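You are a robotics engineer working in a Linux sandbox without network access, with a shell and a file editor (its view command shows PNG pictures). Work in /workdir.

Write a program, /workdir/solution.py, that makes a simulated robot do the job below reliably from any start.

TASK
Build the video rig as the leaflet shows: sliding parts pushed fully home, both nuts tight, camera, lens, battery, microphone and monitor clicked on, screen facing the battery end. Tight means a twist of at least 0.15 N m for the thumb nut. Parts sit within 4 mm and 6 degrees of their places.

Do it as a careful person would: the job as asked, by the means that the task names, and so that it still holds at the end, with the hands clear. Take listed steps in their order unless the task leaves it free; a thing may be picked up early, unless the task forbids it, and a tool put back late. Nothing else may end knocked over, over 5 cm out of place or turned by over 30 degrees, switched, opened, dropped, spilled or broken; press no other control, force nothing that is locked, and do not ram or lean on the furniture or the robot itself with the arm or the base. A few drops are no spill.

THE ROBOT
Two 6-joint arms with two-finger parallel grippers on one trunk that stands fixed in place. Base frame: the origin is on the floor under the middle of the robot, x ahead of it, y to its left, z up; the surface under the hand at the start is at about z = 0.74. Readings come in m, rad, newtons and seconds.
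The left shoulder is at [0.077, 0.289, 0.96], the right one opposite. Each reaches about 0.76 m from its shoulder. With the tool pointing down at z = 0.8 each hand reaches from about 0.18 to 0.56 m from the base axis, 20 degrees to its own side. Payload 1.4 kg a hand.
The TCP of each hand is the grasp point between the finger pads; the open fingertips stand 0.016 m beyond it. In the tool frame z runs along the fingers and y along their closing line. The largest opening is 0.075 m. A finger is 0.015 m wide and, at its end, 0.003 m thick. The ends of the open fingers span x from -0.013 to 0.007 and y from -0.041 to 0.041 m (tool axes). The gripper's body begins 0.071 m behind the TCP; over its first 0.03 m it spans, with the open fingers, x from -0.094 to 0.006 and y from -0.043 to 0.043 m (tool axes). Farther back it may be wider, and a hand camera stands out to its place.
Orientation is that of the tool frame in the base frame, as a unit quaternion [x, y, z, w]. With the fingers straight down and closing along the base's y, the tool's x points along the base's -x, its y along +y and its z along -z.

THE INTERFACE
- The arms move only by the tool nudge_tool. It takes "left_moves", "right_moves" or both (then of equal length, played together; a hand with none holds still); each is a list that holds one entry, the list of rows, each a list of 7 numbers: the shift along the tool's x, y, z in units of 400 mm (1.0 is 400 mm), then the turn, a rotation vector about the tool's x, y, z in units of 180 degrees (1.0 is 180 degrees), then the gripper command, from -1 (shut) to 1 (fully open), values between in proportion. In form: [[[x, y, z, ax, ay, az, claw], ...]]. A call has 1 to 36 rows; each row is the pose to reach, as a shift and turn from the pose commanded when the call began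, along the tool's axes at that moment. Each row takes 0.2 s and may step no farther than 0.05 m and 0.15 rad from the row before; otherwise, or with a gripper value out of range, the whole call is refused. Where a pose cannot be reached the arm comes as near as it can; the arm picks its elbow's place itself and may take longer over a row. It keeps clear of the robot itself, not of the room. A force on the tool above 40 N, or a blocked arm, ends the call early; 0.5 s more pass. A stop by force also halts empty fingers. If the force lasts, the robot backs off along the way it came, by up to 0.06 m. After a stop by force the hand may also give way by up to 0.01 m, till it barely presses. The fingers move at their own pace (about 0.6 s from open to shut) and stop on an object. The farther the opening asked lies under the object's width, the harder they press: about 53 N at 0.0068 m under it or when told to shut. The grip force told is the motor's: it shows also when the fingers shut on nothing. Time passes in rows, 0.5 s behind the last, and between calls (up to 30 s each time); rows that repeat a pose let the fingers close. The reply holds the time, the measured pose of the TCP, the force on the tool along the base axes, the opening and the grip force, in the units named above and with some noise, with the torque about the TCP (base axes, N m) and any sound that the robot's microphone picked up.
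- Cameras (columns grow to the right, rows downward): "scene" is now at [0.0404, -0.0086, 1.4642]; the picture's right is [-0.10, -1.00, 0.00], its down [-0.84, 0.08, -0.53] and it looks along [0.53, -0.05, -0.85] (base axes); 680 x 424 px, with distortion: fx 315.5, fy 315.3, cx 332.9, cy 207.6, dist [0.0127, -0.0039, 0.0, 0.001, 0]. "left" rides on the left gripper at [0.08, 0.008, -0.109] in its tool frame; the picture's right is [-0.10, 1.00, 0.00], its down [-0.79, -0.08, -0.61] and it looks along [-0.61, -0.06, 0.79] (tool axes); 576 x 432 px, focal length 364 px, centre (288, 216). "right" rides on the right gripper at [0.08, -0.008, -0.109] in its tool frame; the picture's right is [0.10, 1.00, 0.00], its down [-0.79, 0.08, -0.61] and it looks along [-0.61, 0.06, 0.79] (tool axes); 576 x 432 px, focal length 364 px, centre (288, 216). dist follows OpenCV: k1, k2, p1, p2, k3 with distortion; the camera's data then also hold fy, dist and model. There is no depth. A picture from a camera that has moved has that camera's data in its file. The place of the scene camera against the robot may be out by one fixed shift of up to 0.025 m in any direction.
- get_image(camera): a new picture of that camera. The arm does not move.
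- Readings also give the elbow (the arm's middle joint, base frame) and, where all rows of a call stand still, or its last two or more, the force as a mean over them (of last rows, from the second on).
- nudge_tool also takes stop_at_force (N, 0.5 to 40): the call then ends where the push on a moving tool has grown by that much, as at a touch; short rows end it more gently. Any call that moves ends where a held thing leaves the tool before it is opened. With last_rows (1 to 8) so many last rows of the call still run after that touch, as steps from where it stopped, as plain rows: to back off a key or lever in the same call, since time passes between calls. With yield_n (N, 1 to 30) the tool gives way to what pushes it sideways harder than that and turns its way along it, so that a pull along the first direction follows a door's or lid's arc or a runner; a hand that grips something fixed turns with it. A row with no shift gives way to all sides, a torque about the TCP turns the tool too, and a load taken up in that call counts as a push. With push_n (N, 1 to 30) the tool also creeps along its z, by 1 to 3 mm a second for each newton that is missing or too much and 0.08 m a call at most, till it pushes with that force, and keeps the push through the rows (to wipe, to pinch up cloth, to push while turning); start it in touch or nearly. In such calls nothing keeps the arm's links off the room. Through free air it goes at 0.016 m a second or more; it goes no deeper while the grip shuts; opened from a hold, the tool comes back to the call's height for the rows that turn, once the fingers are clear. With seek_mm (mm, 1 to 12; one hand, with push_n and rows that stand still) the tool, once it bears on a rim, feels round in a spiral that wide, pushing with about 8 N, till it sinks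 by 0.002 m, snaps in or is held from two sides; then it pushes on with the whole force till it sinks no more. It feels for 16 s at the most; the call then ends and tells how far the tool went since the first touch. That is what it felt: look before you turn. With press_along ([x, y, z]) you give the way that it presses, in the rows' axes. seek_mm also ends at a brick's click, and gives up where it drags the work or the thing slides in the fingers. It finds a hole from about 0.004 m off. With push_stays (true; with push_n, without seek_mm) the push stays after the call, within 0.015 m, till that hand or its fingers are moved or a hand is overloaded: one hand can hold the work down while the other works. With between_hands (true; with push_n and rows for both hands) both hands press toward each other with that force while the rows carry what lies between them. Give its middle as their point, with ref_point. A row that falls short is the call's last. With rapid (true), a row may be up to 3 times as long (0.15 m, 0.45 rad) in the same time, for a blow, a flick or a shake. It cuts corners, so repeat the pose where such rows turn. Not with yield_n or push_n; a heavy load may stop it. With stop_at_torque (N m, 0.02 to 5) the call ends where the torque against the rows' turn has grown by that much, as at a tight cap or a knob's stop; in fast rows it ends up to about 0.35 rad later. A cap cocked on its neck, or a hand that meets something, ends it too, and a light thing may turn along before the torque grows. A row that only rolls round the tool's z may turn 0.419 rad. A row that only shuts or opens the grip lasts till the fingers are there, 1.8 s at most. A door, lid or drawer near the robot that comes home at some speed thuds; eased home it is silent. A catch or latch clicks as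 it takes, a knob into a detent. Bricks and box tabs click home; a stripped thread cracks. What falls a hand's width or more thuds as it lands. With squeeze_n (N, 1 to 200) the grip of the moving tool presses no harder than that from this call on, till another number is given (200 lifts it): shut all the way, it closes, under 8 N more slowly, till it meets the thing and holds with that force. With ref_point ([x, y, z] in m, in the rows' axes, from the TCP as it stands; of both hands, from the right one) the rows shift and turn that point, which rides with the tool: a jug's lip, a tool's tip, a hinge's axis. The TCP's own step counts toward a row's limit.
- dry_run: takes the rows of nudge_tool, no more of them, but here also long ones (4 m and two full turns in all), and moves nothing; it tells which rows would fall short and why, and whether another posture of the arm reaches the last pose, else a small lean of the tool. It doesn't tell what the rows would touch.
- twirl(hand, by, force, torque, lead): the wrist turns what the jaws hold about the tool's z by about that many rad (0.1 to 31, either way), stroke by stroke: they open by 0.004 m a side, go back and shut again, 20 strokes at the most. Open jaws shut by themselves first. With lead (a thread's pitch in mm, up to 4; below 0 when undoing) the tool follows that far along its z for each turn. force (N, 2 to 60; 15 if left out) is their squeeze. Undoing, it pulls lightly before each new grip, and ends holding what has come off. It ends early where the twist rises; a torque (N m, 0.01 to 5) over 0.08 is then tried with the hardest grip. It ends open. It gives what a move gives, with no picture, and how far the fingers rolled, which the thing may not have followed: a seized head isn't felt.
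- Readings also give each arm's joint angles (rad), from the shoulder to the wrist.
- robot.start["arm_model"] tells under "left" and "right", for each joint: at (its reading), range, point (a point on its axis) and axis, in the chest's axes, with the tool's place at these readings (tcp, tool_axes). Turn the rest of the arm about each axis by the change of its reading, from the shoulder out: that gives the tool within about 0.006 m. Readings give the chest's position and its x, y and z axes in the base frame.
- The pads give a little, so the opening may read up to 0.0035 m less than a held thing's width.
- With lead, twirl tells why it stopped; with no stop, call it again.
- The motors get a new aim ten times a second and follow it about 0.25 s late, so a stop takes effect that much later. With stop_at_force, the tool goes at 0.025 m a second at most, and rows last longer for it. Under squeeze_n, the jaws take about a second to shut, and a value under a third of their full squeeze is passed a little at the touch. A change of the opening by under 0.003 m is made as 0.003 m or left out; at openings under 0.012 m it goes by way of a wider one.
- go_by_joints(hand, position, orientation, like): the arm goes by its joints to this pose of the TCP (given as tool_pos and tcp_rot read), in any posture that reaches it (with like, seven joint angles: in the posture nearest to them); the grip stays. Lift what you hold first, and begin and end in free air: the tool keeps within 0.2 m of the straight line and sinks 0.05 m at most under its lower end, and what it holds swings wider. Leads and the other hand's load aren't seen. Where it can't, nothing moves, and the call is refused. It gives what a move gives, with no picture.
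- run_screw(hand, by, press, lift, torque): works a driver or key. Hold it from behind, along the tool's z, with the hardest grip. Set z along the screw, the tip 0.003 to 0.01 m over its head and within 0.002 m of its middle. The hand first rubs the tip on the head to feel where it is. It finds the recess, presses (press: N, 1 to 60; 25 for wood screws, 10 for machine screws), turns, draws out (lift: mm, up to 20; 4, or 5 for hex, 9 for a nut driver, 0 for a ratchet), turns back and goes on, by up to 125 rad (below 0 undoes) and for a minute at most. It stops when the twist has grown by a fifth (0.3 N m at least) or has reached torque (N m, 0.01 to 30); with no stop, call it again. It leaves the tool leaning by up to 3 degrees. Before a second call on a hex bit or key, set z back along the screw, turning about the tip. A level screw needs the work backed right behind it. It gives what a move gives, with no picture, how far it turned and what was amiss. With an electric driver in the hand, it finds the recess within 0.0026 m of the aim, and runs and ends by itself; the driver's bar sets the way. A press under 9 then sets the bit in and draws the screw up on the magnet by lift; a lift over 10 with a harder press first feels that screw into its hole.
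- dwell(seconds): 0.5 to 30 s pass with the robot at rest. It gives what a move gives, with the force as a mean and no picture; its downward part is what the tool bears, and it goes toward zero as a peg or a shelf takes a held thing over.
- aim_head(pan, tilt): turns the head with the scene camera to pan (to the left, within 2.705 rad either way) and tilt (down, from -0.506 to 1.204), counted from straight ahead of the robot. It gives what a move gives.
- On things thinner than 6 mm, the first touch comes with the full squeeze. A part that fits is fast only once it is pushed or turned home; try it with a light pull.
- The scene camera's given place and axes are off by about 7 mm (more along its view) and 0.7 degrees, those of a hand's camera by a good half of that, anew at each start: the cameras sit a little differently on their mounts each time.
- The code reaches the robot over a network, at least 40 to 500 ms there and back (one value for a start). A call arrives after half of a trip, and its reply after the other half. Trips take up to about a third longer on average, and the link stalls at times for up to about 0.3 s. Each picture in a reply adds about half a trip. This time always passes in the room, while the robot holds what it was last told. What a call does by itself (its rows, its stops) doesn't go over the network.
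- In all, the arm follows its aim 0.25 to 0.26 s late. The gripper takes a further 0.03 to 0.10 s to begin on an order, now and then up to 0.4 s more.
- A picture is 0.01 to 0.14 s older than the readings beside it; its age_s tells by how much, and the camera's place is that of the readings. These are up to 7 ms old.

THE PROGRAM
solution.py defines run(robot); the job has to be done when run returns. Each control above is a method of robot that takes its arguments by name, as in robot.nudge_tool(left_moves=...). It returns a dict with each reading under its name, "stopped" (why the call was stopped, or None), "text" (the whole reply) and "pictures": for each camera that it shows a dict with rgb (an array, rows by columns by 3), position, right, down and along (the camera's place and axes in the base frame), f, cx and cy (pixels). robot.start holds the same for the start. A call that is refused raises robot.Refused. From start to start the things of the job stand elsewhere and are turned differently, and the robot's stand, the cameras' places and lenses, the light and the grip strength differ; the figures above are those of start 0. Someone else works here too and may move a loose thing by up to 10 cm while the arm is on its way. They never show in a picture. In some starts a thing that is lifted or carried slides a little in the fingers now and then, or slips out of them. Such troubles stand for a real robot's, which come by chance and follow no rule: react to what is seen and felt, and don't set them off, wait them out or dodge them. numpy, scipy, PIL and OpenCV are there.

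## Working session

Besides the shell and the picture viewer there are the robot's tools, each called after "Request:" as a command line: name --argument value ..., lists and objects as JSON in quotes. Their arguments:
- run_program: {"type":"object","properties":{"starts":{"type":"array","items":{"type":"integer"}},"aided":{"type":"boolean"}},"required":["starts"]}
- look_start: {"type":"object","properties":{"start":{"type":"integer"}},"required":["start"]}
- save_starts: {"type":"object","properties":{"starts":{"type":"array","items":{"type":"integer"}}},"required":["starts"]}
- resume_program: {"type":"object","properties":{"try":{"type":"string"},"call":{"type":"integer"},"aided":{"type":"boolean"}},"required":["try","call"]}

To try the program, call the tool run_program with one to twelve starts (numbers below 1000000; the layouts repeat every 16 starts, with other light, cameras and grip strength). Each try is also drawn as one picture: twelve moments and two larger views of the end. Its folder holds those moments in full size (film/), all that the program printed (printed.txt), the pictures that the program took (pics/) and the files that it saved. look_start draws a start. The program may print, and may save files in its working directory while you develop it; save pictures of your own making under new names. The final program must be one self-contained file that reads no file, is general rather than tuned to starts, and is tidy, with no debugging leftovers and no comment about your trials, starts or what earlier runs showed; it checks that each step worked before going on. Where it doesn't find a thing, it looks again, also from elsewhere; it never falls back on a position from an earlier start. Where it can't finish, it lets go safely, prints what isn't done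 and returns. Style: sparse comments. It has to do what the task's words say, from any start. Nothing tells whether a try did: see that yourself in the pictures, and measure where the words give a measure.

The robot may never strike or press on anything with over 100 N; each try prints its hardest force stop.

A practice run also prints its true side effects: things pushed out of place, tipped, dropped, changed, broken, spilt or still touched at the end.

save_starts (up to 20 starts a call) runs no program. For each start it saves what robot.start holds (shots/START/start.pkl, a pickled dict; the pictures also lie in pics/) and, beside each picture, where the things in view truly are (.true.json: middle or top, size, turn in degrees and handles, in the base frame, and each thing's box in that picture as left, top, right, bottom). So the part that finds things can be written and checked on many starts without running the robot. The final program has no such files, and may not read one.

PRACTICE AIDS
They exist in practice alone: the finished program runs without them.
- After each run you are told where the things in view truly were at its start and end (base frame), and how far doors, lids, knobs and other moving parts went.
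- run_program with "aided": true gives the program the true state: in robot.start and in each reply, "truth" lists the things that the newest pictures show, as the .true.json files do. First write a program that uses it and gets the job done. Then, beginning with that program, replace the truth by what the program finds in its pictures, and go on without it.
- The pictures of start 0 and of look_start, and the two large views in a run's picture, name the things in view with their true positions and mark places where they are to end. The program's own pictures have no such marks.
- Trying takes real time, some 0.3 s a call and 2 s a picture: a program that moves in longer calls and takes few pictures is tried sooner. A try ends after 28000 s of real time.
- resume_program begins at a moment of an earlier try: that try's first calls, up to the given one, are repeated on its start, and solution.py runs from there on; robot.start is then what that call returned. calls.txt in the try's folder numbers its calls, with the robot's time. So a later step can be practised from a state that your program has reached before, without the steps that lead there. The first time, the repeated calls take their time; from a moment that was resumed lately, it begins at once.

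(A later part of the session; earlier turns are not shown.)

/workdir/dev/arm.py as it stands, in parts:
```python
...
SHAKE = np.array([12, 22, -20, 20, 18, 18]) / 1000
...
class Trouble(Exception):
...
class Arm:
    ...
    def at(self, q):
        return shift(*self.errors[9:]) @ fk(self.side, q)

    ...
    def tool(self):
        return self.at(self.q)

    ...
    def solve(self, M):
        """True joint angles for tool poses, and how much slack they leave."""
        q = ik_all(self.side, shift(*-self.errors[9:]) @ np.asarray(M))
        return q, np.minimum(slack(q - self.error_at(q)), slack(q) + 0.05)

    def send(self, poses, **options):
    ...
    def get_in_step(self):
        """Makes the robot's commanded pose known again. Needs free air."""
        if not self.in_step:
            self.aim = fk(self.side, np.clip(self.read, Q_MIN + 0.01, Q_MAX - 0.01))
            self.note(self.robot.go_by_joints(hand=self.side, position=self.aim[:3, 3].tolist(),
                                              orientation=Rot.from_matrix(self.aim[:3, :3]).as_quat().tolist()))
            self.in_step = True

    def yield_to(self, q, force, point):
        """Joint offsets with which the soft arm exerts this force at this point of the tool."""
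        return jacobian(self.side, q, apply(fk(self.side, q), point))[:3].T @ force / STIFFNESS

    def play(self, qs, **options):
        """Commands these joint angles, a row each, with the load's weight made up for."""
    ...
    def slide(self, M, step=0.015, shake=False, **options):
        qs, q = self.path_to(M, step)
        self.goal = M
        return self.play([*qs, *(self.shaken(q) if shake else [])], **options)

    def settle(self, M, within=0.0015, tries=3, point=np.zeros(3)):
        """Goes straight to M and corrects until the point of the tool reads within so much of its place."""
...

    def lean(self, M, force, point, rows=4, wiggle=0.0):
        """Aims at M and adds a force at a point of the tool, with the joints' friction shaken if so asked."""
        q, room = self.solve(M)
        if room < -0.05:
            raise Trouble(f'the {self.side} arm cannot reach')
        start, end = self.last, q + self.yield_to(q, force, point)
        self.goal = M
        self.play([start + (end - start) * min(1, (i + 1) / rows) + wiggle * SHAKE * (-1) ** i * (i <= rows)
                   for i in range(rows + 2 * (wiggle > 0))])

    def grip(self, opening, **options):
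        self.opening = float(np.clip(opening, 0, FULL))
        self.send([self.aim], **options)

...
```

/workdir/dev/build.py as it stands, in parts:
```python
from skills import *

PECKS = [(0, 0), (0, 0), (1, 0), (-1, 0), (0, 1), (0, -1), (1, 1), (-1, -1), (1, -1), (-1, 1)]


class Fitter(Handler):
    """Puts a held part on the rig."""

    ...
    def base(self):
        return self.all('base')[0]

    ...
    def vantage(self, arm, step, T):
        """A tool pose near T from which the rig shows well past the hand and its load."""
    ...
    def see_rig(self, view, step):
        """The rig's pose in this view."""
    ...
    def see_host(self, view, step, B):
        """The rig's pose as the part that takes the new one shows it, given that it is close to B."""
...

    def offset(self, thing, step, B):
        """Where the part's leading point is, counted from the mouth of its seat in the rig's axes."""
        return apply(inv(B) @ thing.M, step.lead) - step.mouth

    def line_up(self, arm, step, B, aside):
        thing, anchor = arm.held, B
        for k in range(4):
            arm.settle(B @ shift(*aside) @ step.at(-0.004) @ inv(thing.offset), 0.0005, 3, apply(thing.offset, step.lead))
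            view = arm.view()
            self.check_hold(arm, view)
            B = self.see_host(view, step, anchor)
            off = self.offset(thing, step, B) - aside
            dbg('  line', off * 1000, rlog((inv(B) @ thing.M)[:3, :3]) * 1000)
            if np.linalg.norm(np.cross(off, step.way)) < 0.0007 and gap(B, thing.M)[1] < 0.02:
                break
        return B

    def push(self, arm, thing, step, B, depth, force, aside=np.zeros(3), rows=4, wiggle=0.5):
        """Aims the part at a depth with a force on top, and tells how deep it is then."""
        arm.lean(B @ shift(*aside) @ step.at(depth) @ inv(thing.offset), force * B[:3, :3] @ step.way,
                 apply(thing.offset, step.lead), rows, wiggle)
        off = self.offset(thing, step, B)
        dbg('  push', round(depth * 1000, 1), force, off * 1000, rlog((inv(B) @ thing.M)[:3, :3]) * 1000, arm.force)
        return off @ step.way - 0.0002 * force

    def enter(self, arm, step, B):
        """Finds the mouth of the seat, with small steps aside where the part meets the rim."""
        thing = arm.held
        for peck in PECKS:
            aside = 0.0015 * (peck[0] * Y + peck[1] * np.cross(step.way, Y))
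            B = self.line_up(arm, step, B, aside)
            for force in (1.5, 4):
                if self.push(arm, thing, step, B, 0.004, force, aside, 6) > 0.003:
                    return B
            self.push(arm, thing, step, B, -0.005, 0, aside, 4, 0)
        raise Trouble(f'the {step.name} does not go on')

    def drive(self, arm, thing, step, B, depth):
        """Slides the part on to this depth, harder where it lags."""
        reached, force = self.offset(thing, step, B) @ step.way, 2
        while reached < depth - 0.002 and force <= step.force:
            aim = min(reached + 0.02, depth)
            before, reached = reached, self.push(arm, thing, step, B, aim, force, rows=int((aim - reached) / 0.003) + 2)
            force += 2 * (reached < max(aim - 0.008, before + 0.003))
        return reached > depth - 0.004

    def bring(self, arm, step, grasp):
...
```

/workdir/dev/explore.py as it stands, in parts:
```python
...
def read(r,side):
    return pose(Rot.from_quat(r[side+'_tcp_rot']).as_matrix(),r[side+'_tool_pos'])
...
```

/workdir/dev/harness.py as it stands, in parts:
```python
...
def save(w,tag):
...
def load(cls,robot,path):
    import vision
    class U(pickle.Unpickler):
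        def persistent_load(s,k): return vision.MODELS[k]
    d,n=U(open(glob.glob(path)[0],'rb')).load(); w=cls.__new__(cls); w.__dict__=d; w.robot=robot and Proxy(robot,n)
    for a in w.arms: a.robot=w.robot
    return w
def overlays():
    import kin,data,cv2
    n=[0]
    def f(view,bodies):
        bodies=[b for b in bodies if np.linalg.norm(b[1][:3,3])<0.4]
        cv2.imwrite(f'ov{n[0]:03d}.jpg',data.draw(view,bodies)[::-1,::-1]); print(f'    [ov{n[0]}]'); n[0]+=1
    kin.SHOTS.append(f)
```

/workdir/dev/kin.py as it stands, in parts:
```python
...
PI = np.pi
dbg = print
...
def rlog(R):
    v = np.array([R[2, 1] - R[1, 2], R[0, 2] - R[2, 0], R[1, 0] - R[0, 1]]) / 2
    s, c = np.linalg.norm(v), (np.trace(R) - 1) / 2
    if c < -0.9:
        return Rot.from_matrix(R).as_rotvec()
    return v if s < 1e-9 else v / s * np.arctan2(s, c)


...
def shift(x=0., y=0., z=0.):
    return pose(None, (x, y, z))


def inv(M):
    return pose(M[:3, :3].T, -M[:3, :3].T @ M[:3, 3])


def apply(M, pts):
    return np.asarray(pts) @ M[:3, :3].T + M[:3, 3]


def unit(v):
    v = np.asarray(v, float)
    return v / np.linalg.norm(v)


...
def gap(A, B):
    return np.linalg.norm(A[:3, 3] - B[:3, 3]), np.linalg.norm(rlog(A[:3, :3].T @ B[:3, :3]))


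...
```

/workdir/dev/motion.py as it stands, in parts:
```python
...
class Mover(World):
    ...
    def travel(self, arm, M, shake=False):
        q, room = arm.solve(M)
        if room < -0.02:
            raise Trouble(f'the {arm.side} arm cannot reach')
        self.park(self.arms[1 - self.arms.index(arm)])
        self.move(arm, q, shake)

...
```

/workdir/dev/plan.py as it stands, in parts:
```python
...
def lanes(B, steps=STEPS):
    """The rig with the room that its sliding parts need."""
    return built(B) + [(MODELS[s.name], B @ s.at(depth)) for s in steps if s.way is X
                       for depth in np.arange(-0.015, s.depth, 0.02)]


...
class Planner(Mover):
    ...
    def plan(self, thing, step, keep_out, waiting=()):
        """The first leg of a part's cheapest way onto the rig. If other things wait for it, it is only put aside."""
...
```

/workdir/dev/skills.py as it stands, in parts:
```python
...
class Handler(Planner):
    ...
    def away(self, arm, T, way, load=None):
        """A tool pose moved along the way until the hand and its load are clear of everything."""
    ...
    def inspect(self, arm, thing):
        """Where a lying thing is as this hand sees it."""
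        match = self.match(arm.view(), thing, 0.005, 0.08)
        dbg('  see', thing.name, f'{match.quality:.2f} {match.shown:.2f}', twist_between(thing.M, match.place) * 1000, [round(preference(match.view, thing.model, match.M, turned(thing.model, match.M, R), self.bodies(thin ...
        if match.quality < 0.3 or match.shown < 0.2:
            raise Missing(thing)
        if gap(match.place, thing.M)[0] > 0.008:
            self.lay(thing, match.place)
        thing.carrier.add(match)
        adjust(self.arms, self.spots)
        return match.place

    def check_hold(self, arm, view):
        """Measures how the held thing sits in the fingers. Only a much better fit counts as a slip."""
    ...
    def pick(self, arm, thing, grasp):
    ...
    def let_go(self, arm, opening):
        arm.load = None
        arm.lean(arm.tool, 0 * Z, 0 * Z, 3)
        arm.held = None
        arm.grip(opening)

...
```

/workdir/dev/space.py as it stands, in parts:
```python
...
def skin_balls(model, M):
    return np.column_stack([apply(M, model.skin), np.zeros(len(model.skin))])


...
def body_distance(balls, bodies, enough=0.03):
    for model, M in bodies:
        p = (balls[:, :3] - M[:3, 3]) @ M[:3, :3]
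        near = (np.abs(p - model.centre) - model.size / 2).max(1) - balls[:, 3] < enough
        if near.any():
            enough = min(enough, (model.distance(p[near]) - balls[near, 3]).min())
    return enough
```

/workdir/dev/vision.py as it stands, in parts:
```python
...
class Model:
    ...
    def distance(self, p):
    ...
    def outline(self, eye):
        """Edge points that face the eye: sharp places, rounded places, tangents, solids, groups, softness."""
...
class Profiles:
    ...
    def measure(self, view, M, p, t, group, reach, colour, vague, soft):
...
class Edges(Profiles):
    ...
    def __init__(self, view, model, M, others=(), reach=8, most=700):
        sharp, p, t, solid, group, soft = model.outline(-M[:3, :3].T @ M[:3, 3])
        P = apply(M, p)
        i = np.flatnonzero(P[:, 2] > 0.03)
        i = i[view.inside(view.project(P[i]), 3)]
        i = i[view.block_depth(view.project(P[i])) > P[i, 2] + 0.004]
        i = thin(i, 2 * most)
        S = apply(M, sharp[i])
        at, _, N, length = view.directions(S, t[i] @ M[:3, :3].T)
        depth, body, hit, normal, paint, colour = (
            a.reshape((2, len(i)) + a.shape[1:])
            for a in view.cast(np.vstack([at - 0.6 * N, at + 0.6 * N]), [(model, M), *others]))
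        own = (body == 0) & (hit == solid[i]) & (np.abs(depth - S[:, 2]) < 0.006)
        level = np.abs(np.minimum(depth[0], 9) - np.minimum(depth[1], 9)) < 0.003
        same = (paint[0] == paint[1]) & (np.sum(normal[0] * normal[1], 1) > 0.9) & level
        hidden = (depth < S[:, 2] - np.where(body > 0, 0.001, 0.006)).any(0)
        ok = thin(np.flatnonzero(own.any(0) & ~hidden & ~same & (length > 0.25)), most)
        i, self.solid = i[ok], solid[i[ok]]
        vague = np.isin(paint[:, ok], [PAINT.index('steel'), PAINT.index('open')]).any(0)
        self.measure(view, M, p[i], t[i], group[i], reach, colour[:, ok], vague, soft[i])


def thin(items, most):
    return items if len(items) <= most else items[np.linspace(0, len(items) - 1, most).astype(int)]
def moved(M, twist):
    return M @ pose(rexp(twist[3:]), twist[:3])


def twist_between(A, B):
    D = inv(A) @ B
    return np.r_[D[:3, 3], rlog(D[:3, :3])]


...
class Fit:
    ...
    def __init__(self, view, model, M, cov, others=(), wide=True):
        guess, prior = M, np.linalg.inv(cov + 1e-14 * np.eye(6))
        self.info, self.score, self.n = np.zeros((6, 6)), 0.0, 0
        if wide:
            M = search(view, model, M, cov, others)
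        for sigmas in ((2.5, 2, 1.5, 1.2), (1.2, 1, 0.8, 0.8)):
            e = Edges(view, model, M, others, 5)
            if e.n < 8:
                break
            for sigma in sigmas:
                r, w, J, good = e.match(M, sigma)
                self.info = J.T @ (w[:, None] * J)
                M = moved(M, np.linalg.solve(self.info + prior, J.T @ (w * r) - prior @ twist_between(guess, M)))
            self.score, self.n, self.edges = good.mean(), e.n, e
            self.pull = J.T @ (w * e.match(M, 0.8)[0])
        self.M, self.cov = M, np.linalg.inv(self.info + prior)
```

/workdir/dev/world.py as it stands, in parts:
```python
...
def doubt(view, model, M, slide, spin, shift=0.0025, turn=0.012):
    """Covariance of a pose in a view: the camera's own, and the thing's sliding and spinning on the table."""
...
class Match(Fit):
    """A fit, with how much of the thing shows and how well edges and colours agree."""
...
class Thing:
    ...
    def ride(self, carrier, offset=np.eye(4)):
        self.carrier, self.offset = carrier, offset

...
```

View /workdir/tmp/m.png

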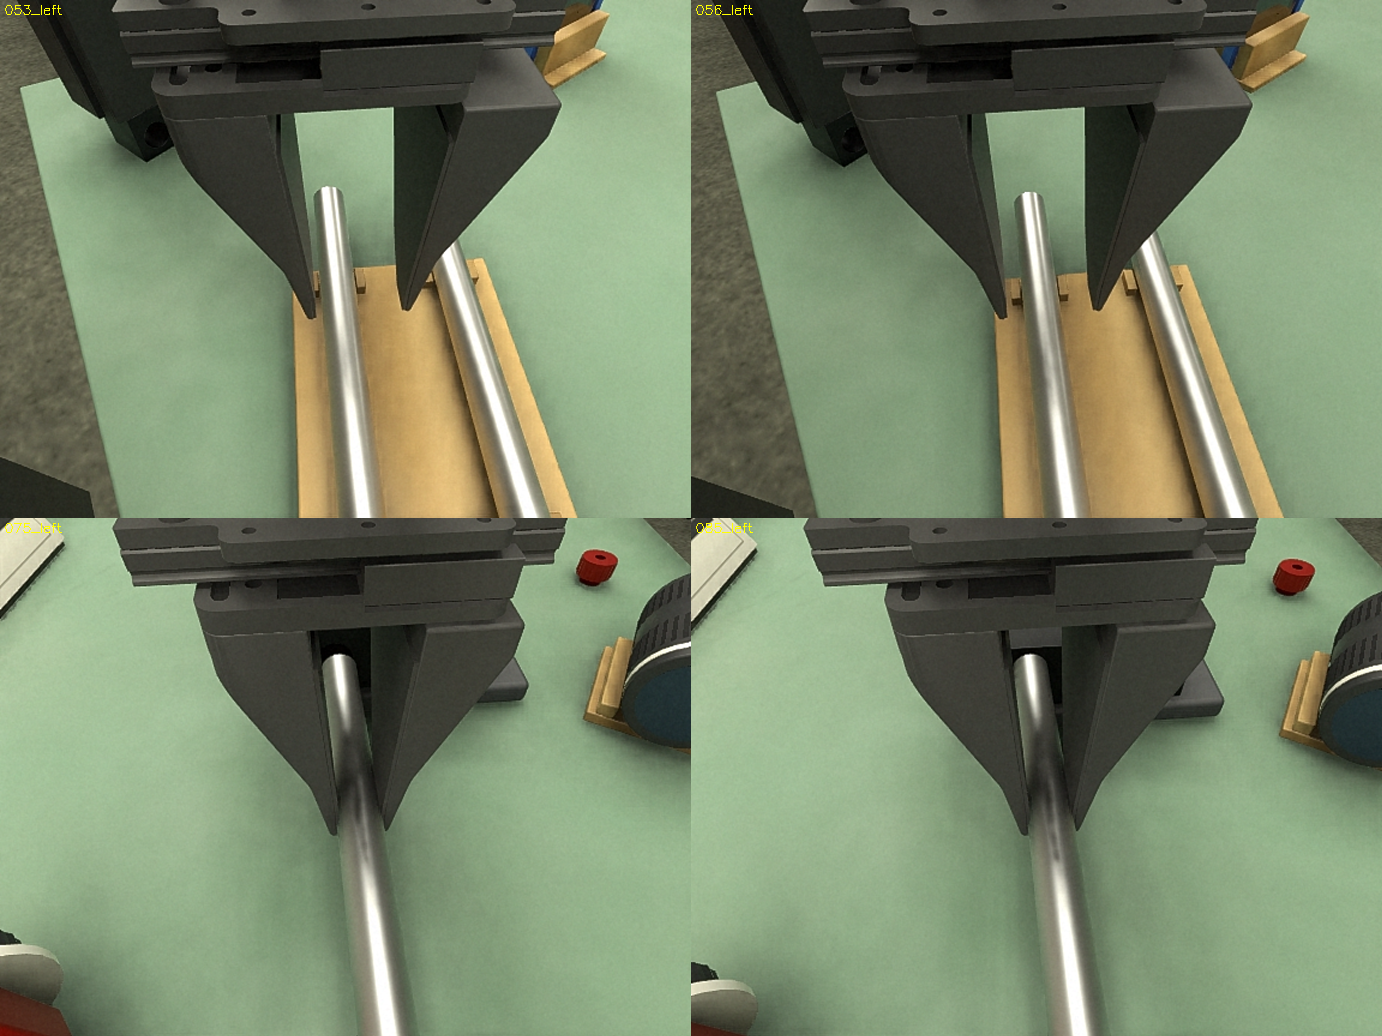

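```bash
cd /workdir/dev; python - <<'E'
import re
def sub(f,a,b,n=1):
    s=open(f).read(); assert s.count(a)>=1,(f,a); open(f,'w').write(s.replace(a,b,n))
sub('vision.py',"""        self.measure(view, M, p[i], t[i], group[i], reach, colour[:, ok], vague, soft[i])
""","""        self.measure(view, M, p[i], t[i], group[i], reach, colour[:, ok], vague, soft[i])
        # The outline as a whole may look a little wider or narrower than it is, most of all on mirroring steel.
        self.swell = np.where(vague, 0.0005, 0.00012) * np.subtract(*own[:, ok].astype(int)) * view.f / S[ok, 2]
""")
sub('vision.py',"""                r, w, J, good = e.match(M, sigma)
                self.info = J.T @ (w[:, None] * J)
                M = moved(M, np.linalg.solve(self.info + prior, J.T @ (w * r) - prior @ twist_between(guess, M)))
            self.score, self.n, self.edges = good.mean(), e.n, e
            self.pull = J.T @ (w * e.match(M, 0.8)[0])
""","""                r, w, J, good = e.match(M, sigma)
                K = J.T * w - np.outer((w * e.swell) @ J, w * e.swell) / (1 + w @ e.swell ** 2)
                self.info = K @ J
                M = moved(M, np.linalg.solve(self.info + prior, K @ r - prior @ twist_between(guess, M)))
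            self.score, self.n, self.edges = good.mean(), e.n, e
            self.pull = K @ e.match(M, 0.8)[0]
""")
sub('arm.py','''    def lean(self, M, force, point, rows=4, wiggle=0.0):
        """Aims at M and adds a force at a point of the tool, with the joints' friction shaken if so asked."""
        q, room = self.solve(M)
        if room < -0.05:
            raise Trouble(f'the {self.side} arm cannot reach')
        start, end = self.last, q + self.yield_to(q, force, point)
        self.goal = M
        self.play([start + (end - start) * min(1, (i + 1) / rows) + wiggle * SHAKE * (-1) ** i * (i <= rows)
                   for i in range(rows + 2 * (wiggle > 0))])
''','''    def lean(self, M, force, point, rows=4, wiggle=0.0, stir=()):
        """Aims at M and adds a force at a point of the tool. It may shake the joints, and stir through these shifts."""
        q, room = self.solve(M)
        if room < -0.05:
            raise Trouble(f'the {self.side} arm cannot reach')
        end = q + self.yield_to(q, force, point)
        qs = [*np.linspace(self.last, end, rows + 1)[1:], *(end + self.solve(shift(*s) @ M)[0] - q for s in stir)]
        self.goal = M
        self.play([p + wiggle * SHAKE * (-1) ** i for i, p in enumerate(qs + [end])] + [end] if wiggle else qs)
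''')
sub('skills.py','''        match = self.match(arm.view(), thing, 0.005, 0.08)
''','''        view, rests = arm.view(), self.all(thing.name + ' rest')
        match = self.match(view, thing, 0.005, 0.08)
        if thing.name == 'rod' and body_distance(skin_balls(thing.model, thing.M), [(rests[0].model, rests[0].M)]) < 0.004:
            # A rod shows its distance poorly, so that is taken from its rest.
            rest = self.match(view, rests[0], 0.005, 0.08)
            dbg('  rest', f'{rest.quality:.2f} {rest.shown:.2f}', twist_between(rests[0].M, rest.place) * 1000, twist_between(thing.M, match.place) * 1000)
            if rest.quality > 0.3:
                M = rest.M @ inv(rests[0].M) @ thing.M
                match = Match(view, thing.model, M, doubt(view, thing.model, M, 0.002, 0.02, 0.0004, 0.002),
                              [(rests[0].model, rest.M)])
''')
s=open('build.py').read()
a=s.index('    def offset(self'); b=s.index('    def drive(')
s=s[:a]+'''    def offset(self, thing, step, B):
        """Where the part's leading point is, counted from the mouth of its seat in the rig's axes."""
        return apply(inv(B) @ thing.M, step.lead) - step.mouth

    def poise(self, arm, step, B, aside=np.zeros(3), within=0.0005):
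        offset = arm.held.offset
        arm.settle(B @ shift(*aside) @ step.at(-0.005) @ inv(offset), within, 3, apply(offset, step.lead))

    def look_close(self, arm, step, anchor):
        view = arm.view()
        self.check_hold(arm, view)
        return self.see_host(view, step, anchor)

    def push(self, arm, thing, step, B, depth, force, aside=np.zeros(3), rows=4, wiggle=0.5, stir=()):
        """Aims the part at a depth with a force on top, and tells how deep it is then."""
        arm.lean(B @ shift(*aside) @ step.at(depth) @ inv(thing.offset), force * B[:3, :3] @ step.way,
                 apply(thing.offset, step.lead), rows, wiggle, [B[:3, :3] @ s for s in stir])
        off = self.offset(thing, step, B)
        dbg('  push', round(depth * 1000, 1), force, off * 1000, rlog((inv(B) @ thing.M)[:3, :3]) * 1000, arm.force)
        return off @ step.way - 0.0002 * force

    def touch(self, arm, step, B):
        """Sets the part on the rim beside its seat, which tells how far the pictures misjudge its distance."""
        thing = arm.held
        sight = unit(step.mouth - (inv(B) @ B @ step.at(0) @ inv(thing.offset) @ arm.mount)[:3, 3]
                     if 0 else step.mouth - (step.at(0) @ inv(thing.offset) @ arm.mount)[:3, 3])
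        aside = 0.006 * unit(np.cross(step.way, sight))
        self.poise(arm, step, B, aside, 0.0015)
        self.push(arm, thing, step, B, 0.004, 2, aside, 6)
        seen = self.look_close(arm, step, B)
        likely = 10 * sight * (sight @ step.way) + step.way
        error = likely * (self.offset(thing, step, seen) @ step.way) / (likely @ step.way)
        dbg('  touch', self.offset(thing, step, seen) * 1000, error * 1000)
        self.push(arm, thing, step, seen @ shift(*error), -0.005, 0, aside, 3, 0)
        return seen, shift(*error)

    def line_up(self, arm, step, anchor, B, error):
        thing = arm.held
        for _ in range(3):
            self.poise(arm, step, B @ error)
            B = self.look_close(arm, step, anchor)
            off = self.offset(thing, step, B @ error)
            dbg('  line', off * 1000, rlog((inv(B) @ thing.M)[:3, :3]) * 1000)
            if np.linalg.norm(np.cross(off, step.way)) < 0.001 and gap(B, thing.M)[1] < 0.025:
                break
        return B

    def peck(self, arm, step, B, radius, aside=np.zeros(3)):
        """Pushes the part lightly at its seat and stirs it round. Tells whether it went in."""
        t = np.sqrt(np.arange(1, int(radius / 0.00018)) / (radius / 0.00018))
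        turn = 2 * PI * t * (0.5 + radius / 0.002)
        stir = (radius * t * np.array([np.cos(turn), np.sin(turn)])).T @ [Y, np.cross(step.way, Y)]
        return self.push(arm, arm.held, step, B, 0.005, 1.5, aside, 5, stir=stir) > 0.003

    def enter(self, arm, step, anchor):
        for attempt in range(2):
            B, error = self.touch(arm, step, anchor)
            for radius in (0.0015, 0.003, 0.005):
                B = self.line_up(arm, step, anchor, B, error)
                if self.peck(arm, step, B @ error, radius):
                    return B @ error
                self.push(arm, arm.held, step, B @ error, -0.005, 0, rows=3, wiggle=0)
        raise Trouble(f'the {step.name} does not go on')

'''+s[b:]
s=s.replace('''        sight = unit(step.mouth - (inv(B) @ B @ step.at(0) @ inv(thing.offset) @ arm.mount)[:3, 3]
                     if 0 else step.mouth - (step.at(0) @ inv(thing.offset) @ arm.mount)[:3, 3])
''','''        sight = unit(step.mouth - (step.at(0) @ inv(thing.offset) @ arm.mount)[:3, 3])
''')
s=re.sub(r'PECKS = .*\n\n','',s)
open('build.py','w').write(s)
E
cat > /workdir/solution.py <<'E'
import sys; sys.path.insert(0,'/workdir/dev')
from harness import *
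from build import *
def run(robot):
    w=load(Fitter,robot,'/workdir/runs/023_start4/ck_survey.pkl'); overlays()
    keep=outline(lanes(w.site)); step=STEPS[0]
    leg=min((w.plan(t,step,keep) for t in w.all(step.name) if t.lying),key=lambda l:l.cost)
    arm,thing=leg.arm,leg.thing
    w.pick(arm,thing,leg.grasp)
    B0=w.bring(arm,step,leg.grasp)
    B,error=w.touch(arm,step,B0)
    B=w.line_up(arm,step,B0,B,error); w.B=B@error; save(w,'lined')
    B=w.B
    import build; build.dbg=lambda *a:None
    for radius in (0.0,0.0015,0.003,0.005):
        out=[]
        for a in ((0,0),(2,0),(-2,0),(0,2),(0,-2),(3.5,0),(-3.5,0),(0,3.5),(0,-3.5)):
            aside=np.r_[0,a]/1000
            w.poise(arm,step,B,aside); o=w.offset(thing,step,B)*1000
            w.peck(arm,step,B,radius or 1e-4,aside); out.append(f'{a}:{o[1]:.1f},{o[2]:.1f}>{w.offset(thing,step,B)[0]*1000:.1f}')
            w.push(arm,thing,step,B,-0.008,-2,aside,rows=4)
        print(radius,*out)
E
```

```text
(no output)
```

Request:
resume_program --try "023_start4" --call 38 --aided true

```text
start 4: the program ran to its end; ended at 668 s after 231 calls; force stops 0; side effects: wj rod0 is still touched; picture: runs/025_start4/film.png
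truly, at the start (base frame, m): rig base middle [0.379, 0.08, 0.769], turned -85.0 degrees; support rod middle [0.238, 0.434, 0.759], turned 155.0 degrees; support rod middle [0.284, 0.413, 0.759], turned 155.0 degrees; focus unit middle [0.463, 0.334, 0.774], turned 43.0 degrees; matte box middle [0.241, 0.656, 0.794], turned -69.0 degrees; filter frame middle [0.507, 0.586, 0.795], turned -81.0 degrees; top plate middle [0.557, -0.323, 0.749], turned 98.0 degrees; box camera middle [0.292, -0.359, 0.769], turned -19.0 degrees; camera lens middle [0.236, 0.152, 0.77], turned 151.0 degrees; rig battery middle [0.409, -0.087, 0.756], turned 19.0 degrees; thumb nut middle [0.271, -0.077, 0.748], turned 29.0 degrees; thumb nut middle [0.23, 0.034, 0.748], turned -156.0 degrees; camera microphone middle [0.284, -0.245, 0.755], turned 0.0 degrees; camera monitor middle [0.644, -0.128, 0.752], turned -172.0 degrees; lens rest middle [0.24, 0.155, 0.746], turned -119.0 degrees; rod rest middle [0.261, 0.424, 0.749], turned -115.0 degrees
truly, at the end (base frame, m): rig base middle [0.379, 0.08, 0.769], turned -85.0 degrees; support rod middle [0.389, 0.274, 0.766], turned -146.0 degrees; support rod middle [0.284, 0.413, 0.759], turned 155.0 degrees; focus unit middle [0.463, 0.334, 0.774], turned 43.0 degrees; matte box middle [0.241, 0.656, 0.794], turned -69.0 degrees; top plate middle [0.557, -0.323, 0.749], turned 98.0 degrees; box camera middle [0.292, -0.359, 0.769], turned -19.0 degrees; camera lens middle [0.236, 0.152, 0.77], turned 151.0 degrees; rig battery middle [0.409, -0.087, 0.756], turned 19.0 degrees; thumb nut middle [0.271, -0.077, 0.748], turned 29.0 degrees; thumb nut middle [0.23, 0.034, 0.748], turned -156.0 degrees; camera microphone middle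 [0.284, -0.245, 0.755], turned 0.0 degrees; camera monitor middle [0.644, -0.128, 0.752], turned -172.0 degrees; lens rest middle [0.24, 0.155, 0.746], turned -119.0 degrees; rod rest middle [0.262, 0.423, 0.749], turned -115.0 degrees; leaflet middle [0.706, 0.186, 0.873], turned -91.0 degrees
  rest 0.62 0.46 [  0.6   5.    2.   20.9 -11.3  -3. ] [ 2.8  4.9  0.5  3.1 -4.  -1.2]
  see rod 0.55 0.56 [  0.1   5.    2.5  21.  -11.2  -0.8] []
  grip rod 13.7 15.0 [ 0.2 -0.   0.3]
  weight 2.0
  hold rod 0.93/0.91 0.94/0.95 0.94/0.98 112 [-0.   0.1 -0.  -0.2 -0.3 -3.1]
  vantage [(np.float64(1.13), (0.06, -0.1, 0.01)), (np.float64(1.21), (0, -0.1, 0.05))] [np.float64(3.82), np.float64(2.96)]
  hold rod 0.80/0.95 0.82/0.95 0.80/0.97 112 [-0.1  0.1 -0.1 -0.3  0.4 -2.4]
  rig 0.71 0.98 558 [ 1.6 -5.5  1.2 -7.9 -7.6 -0.9]
    [ov0]
  host 0.71 558 [ 0.  -0.  -0.1 -0.2 -0.  -0.3]
    [ov1]
  push 4.0 2 [0.3 4.4 0.4] [-6.8  8.4  3.1] [-0.5  3.7 -1.4]
  hold rod 0.63/0.88 0.68/0.88 0.70/0.88 103 [ 0.   0.1 -0.  -0.1  1.5 -2.8]
  host 0.57 75 [1.6 0.5 1.9 0.2 0.6 0.4]
    [ov2]
  touch [-1.2  4.  -1.4] [-1.2  0.1  0.8]
  push -5.0 0 [-5.2  5.2 -2.2] [-8.2 11.2  4.6] [-1.6 -0.8 -1.3]
  hold rod 0.61/0.88 0.64/0.88 0.68/0.91 112 [ 0.1  0.1  0.1 -0.1  1.9 -2.2]
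  host 0.60 70 [0.2 0.3 0.4 0.1 0.5 0.2]
    [ov3]
  line [-3.9  0.8  2.1] [ 1.6 -0.7  1.1]
  hold rod 0.62/0.88 0.67/0.89 0.70/0.91 112 [ 0.1  0.1  0.1 -0.1  2.3 -2.1]
  host 0.59 58 [-0.1  0.4  0.9 -1.8  0.7 -0. ]
    [ov4]
  line [-5.2  0.6  0.4] [2.7 0.4 2.7]
[ck lined call 66]
0.0 (0, 0):-0.3,-0.9>4.0 (2, 0):1.0,-0.5>3.9 (-2, 0):-1.1,0.5>3.4 (0, 2):-1.0,1.8>2.5 (0, -2):0.6,-0.8>7.8 (3.5, 0):3.1,-0.8>3.2 (-3.5, 0):-3.6,0.3>1.5 (0, 3.5):-0.7,2.9>1.5 (0, -3.5):-0.1,-3.2>4.1
0.0015 (0, 0):-0.5,0.7>3.4 (2, 0):3.1,0.6>9.4 (-2, 0):-2.0,-0.3>2.6 (0, 2):-0.2,2.4>2.1 (0, -2):-1.2,-2.6>9.7 (3.5, 0):3.0,0.2>2.6 (-3.5, 0):-4.4,0.0>1.6 (0, 3.5):1.0,4.5>1.7 (0, -3.5):0.0,-3.9>11.1
0.003 (0, 0):0.6,0.0>3.4 (2, 0):1.5,-0.3>3.1 (-2, 0):-2.6,1.2>1.5 (0, 2):0.6,3.0>1.7 (0, -2):-0.4,-1.9>9.4 (3.5, 0):3.0,-0.4>4.1 (-3.5, 0):-4.0,0.1>1.7 (0, 3.5):-0.3,3.4>1.8 (0, -3.5):-1.1,-3.5>10.8
0.005 (0, 0):-0.0,0.1>9.5 (2, 0):2.0,-0.1>9.3 (-2, 0):-0.7,0.5>2.9 (0, 2):0.6,2.3>2.2 (0, -2):-0.8,-2.1>11.8 (3.5, 0):3.4,-0.1>10.8 (-3.5, 0):-2.2,0.9>1.5 (0, 3.5):-0.1,3.9>1.8 (0, -3.5):-0.6,-4.7>11.6
```

```bash
cat > /workdir/solution.py <<'E'
import sys; sys.path.insert(0,'/workdir/dev')
from harness import *
from build import *
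def spiral(radius,way,n):
    t = np.sqrt(np.arange(1, n+1) / n)
    turn = 2 * PI * t * n/9
    return (radius * t * np.array([np.cos(turn), np.sin(turn)])).T @ [Y, np.cross(way, Y)]
def run(robot):
    w=load(Fitter,robot,'/workdir/runs/025_start4/ck_lined.pkl')
    step=STEPS[0]; arm=w.arms[0]; thing=arm.held
    B=w.B
    import build; build.dbg=lambda *a:None
    O=lambda: w.offset(thing,step,B)*1000
    for mode in 'ABCD':
        print(mode)
        for a in ((0,0),(2.5,0),(-2.5,0),(0,2.5),(0,-2.5),(4.5,0),(-4.5,0),(0,4.5),(0,-4.5)):
            aside=np.r_[0,a]/1000
            w.poise(arm,step,B,aside); out=[O()]
            arm.slide(B@shift(*aside)@step.at(0.002)@inv(thing.offset),shake=True); out.append(O())
            if mode=='A': w.push(arm,thing,step,B,0.002,4,aside,8,0.6)
            if mode=='B': w.push(arm,thing,step,B,0.002,2,aside,3,0.5,spiral(0.008,step.way,27))
            if mode=='C': w.push(arm,thing,step,B,0.002,4,aside,3,0.5,spiral(0.012,step.way,27))
            if mode=='D':
                arm.send([arm.aim]*2,push_n=8,seek_mm=6,press_along=(arm.tool[:3,:3].T@B[:3,0]).tolist()); 
                if a==(0,0) or a==(4.5,0): print(arm.reply['text'][:500])
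            out.append(O())
            print(' ',*out)
            if mode=='D': arm.last=arm.q
            w.push(arm,thing,step,B,-0.008,-2,aside,rows=6)
            if mode=='D':
                arm.get_in_step()
E
```

```text
(no output)
```

Request:
resume_program --try "025_start4" --call 66

```text
start 4: the program ran to its end; ended at 868 s after 250 calls; force stops 0; side effects: wj rod0 is still touched; picture: runs/026_start4/film.png
truly, at the start (base frame, m): rig base middle [0.379, 0.08, 0.769], turned -85.0 degrees; support rod middle [0.238, 0.434, 0.759], turned 155.0 degrees; support rod middle [0.284, 0.413, 0.759], turned 155.0 degrees; focus unit middle [0.463, 0.334, 0.774], turned 43.0 degrees; matte box middle [0.241, 0.656, 0.794], turned -69.0 degrees; filter frame middle [0.507, 0.586, 0.795], turned -81.0 degrees; top plate middle [0.557, -0.323, 0.749], turned 98.0 degrees; box camera middle [0.292, -0.359, 0.769], turned -19.0 degrees; camera lens middle [0.236, 0.152, 0.77], turned 151.0 degrees; rig battery middle [0.409, -0.087, 0.756], turned 19.0 degrees; thumb nut middle [0.271, -0.077, 0.748], turned 29.0 degrees; thumb nut middle [0.23, 0.034, 0.748], turned -156.0 degrees; camera microphone middle [0.284, -0.245, 0.755], turned 0.0 degrees; camera monitor middle [0.644, -0.128, 0.752], turned -172.0 degrees; lens rest middle [0.24, 0.155, 0.746], turned -119.0 degrees; rod rest middle [0.261, 0.424, 0.749], turned -115.0 degrees
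truly, at the end (base frame, m): rig base middle [0.379, 0.079, 0.769], turned -85.0 degrees; support rod middle [0.397, 0.229, 0.769], turned -84.0 degrees; support rod middle [0.284, 0.413, 0.759], turned 155.0 degrees; focus unit middle [0.463, 0.334, 0.774], turned 43.0 degrees; matte box middle [0.241, 0.656, 0.794], turned -69.0 degrees; top plate middle [0.557, -0.323, 0.749], turned 98.0 degrees; box camera middle [0.292, -0.359, 0.769], turned -19.0 degrees; camera lens middle [0.236, 0.152, 0.77], turned 151.0 degrees; rig battery middle [0.409, -0.087, 0.756], turned 19.0 degrees; thumb nut middle [0.271, -0.077, 0.748], turned 29.0 degrees; thumb nut middle [0.23, 0.034, 0.748], turned -156.0 degrees; camera microphone middle [0.284, -0.245, 0.755], turned 0.0 degrees; camera monitor middle [0.644, -0.128, 0.752], turned -172.0 degrees; lens rest middle [0.24, 0.155, 0.746], turned -119.0 degrees; rod rest middle [0.262, 0.423, 0.749], turned -115.0 degrees; leaflet middle [0.706, 0.186, 0.873], turned -91.0 degrees
2.1  3.7] [0.4 0.8 5.7] [ 2.2 -0.2  5.9]
  [-5.  -0.7 -5.2] [ 0.1  0.2 -4.7] [ 2.2 -1.1 -3.9]
B
  [-4.9  0.4  1.1] [1.4 0.2 0.3] [10.7  0.7  1.3]
  [-4.8  2.8  0.3] [1.4 1.8 0.4] [9.6 0.1 1. ]
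  [-4.5 -2.1  0.9] [ 1.4 -0.2  2.9] [11.3  0.   2.9]
  [-4.5  0.5  2.7] [1.1 0.6 3.4] [10.4  0.3  2.5]
  [-5.2 -0.4 -2.2] [ 0.2 -0.4 -2.1] [11.7  0.4  0.2]
  [-5.   3.6 -0.5] [0.1 4.  0.5] [9.4 0.9 0.7]
  [-4.1 -5.5  0.8] [ 0.4 -5.1  2. ] [ 1.6 -4.8 -0.7]
  [-4.   0.3  5.2] [ 0.2 -0.3  3.7] [ 5.5 -0.2  1.2]
  [-4.5 -0.2 -4.7] [ 0.3  0.3 -4.8] [ 9.9  0.9 -1.8]
C
  [-5.2  0.4  0.6] [0.2 2.2 1.7] [18.2  0.2  2.4]
  [-4.2  2.8 -0.1] [ 0.   1.  -2.1] [18.9  0.9  2.4]
  [-4.8 -3.1  0.2] [ 1.1 -0.8  2. ] [20.9 -0.4  5.2]
  [-4.2 -0.8  2.6] [2.1 0.3 3.3] [19.2 -0.1  5.6]
  [-5.1  0.1 -2.6] [ 0.6  0.3 -1.4] [20.2  0.7  3.1]
  [-5.1  4.4 -0.6] [-0.4  4.1 -0.9] [19.1  0.6  2.2]
  [-4.7 -4.8 -0.2] [ 0.5 -3.1  2. ] [ 2.6 -5.1 -0.4]
  [-5.  -0.2  4.9] [0.1 0.5 6.1] [12.7  0.1  3.6]
  [-3.6 -0.3 -4.5] [ 0.4 -0.  -4.5] [ 2.7 -2.8 -6.6]
D
clock: 665.4
left_tool_pos: [0.3989, 0.1738, 0.7868]
left_tcp_rot: [0.673, 0.739, 0.039, -0.006]
left_wrist_force: [-0.5, 0.0, -1.0]
left_mean force: [-6.45, 7.37, -0.39]
left_moment: [0.05, -0.05, -0.02]
left_gripper_width: 0.0137
left_gripper_force: 52.9
left_joint angles: [0.494, 0.637, 0.0, 1.803, 0.696, 1.648, -0.984]
left_elbow: [0.216, 0.2161, 1.1721]
right_tool_pos: [0.208, -0.4825, 1.0299]
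right_tcp_rot: [0.436, 0.897, -0.029, 0.067]
right_wrist_force: [-0.3, -0.6, 0.7]
right_mean force
  [-6.  -0.5 -0.8] [1.8 0.2 0.9] [52.7 -0.1 -4. ]
  [-5.4  1.8 -0.5] [0.7 3.4 1.9] [54.6  0.2 -4.3]
  [-5.1 -3.3 -0.5] [ 0.7 -0.4  1.3] [51.9  0.  -5.3]
  [-4.8  0.9  2.9] [0.6 0.6 3.9] [  8.4  -1.3 -16.9]
  [-5.8 -0.1 -2.5] [ 1.6  1.4 -2.8] [  9.6  -1.4 -12.9]
clock: 789.5
left_tool_pos: [0.3965, 0.2128, 0.7911]
left_tcp_rot: [0.675, 0.736, 0.042, -0.036]
left_wrist_force: [0.6, 0.0, -2.0]
left_mean force: [-6.68, 8.51, 0.64]
left_moment: [0.19, -0.08, -0.06]
left_gripper_width: 0.0137
left_gripper_force: 52.8
left_joint angles: [0.414, 0.613, 0.0, 1.838, 0.733, 1.672, -1.068]
left_elbow: [0.217, 0.231, 1.1758]
right_tool_pos: [0.208, -0.4823, 1.0302]
right_tcp_rot: [0.436, 0.897, -0.029, 0.066]
right_wrist_force: [0.1, 0.2, 0.1]
right_mean force: [-0
  [-5.3  3.5 -0.9] [0.8 5.4 1.7] [14.2 -0.4 -2.3]
  [-5.2 -4.6 -0. ] [ 1.1 -2.7  1.8] [ 10.9  -0.4 -16.2]
  [-4.4  1.   4.6] [0.9 1.1 5.7] [53.5  0.4 -6.3]
  [-5.5  0.3 -4.5] [ 0.7  0.3 -4. ] [56.1  0.2 -2.7]
```

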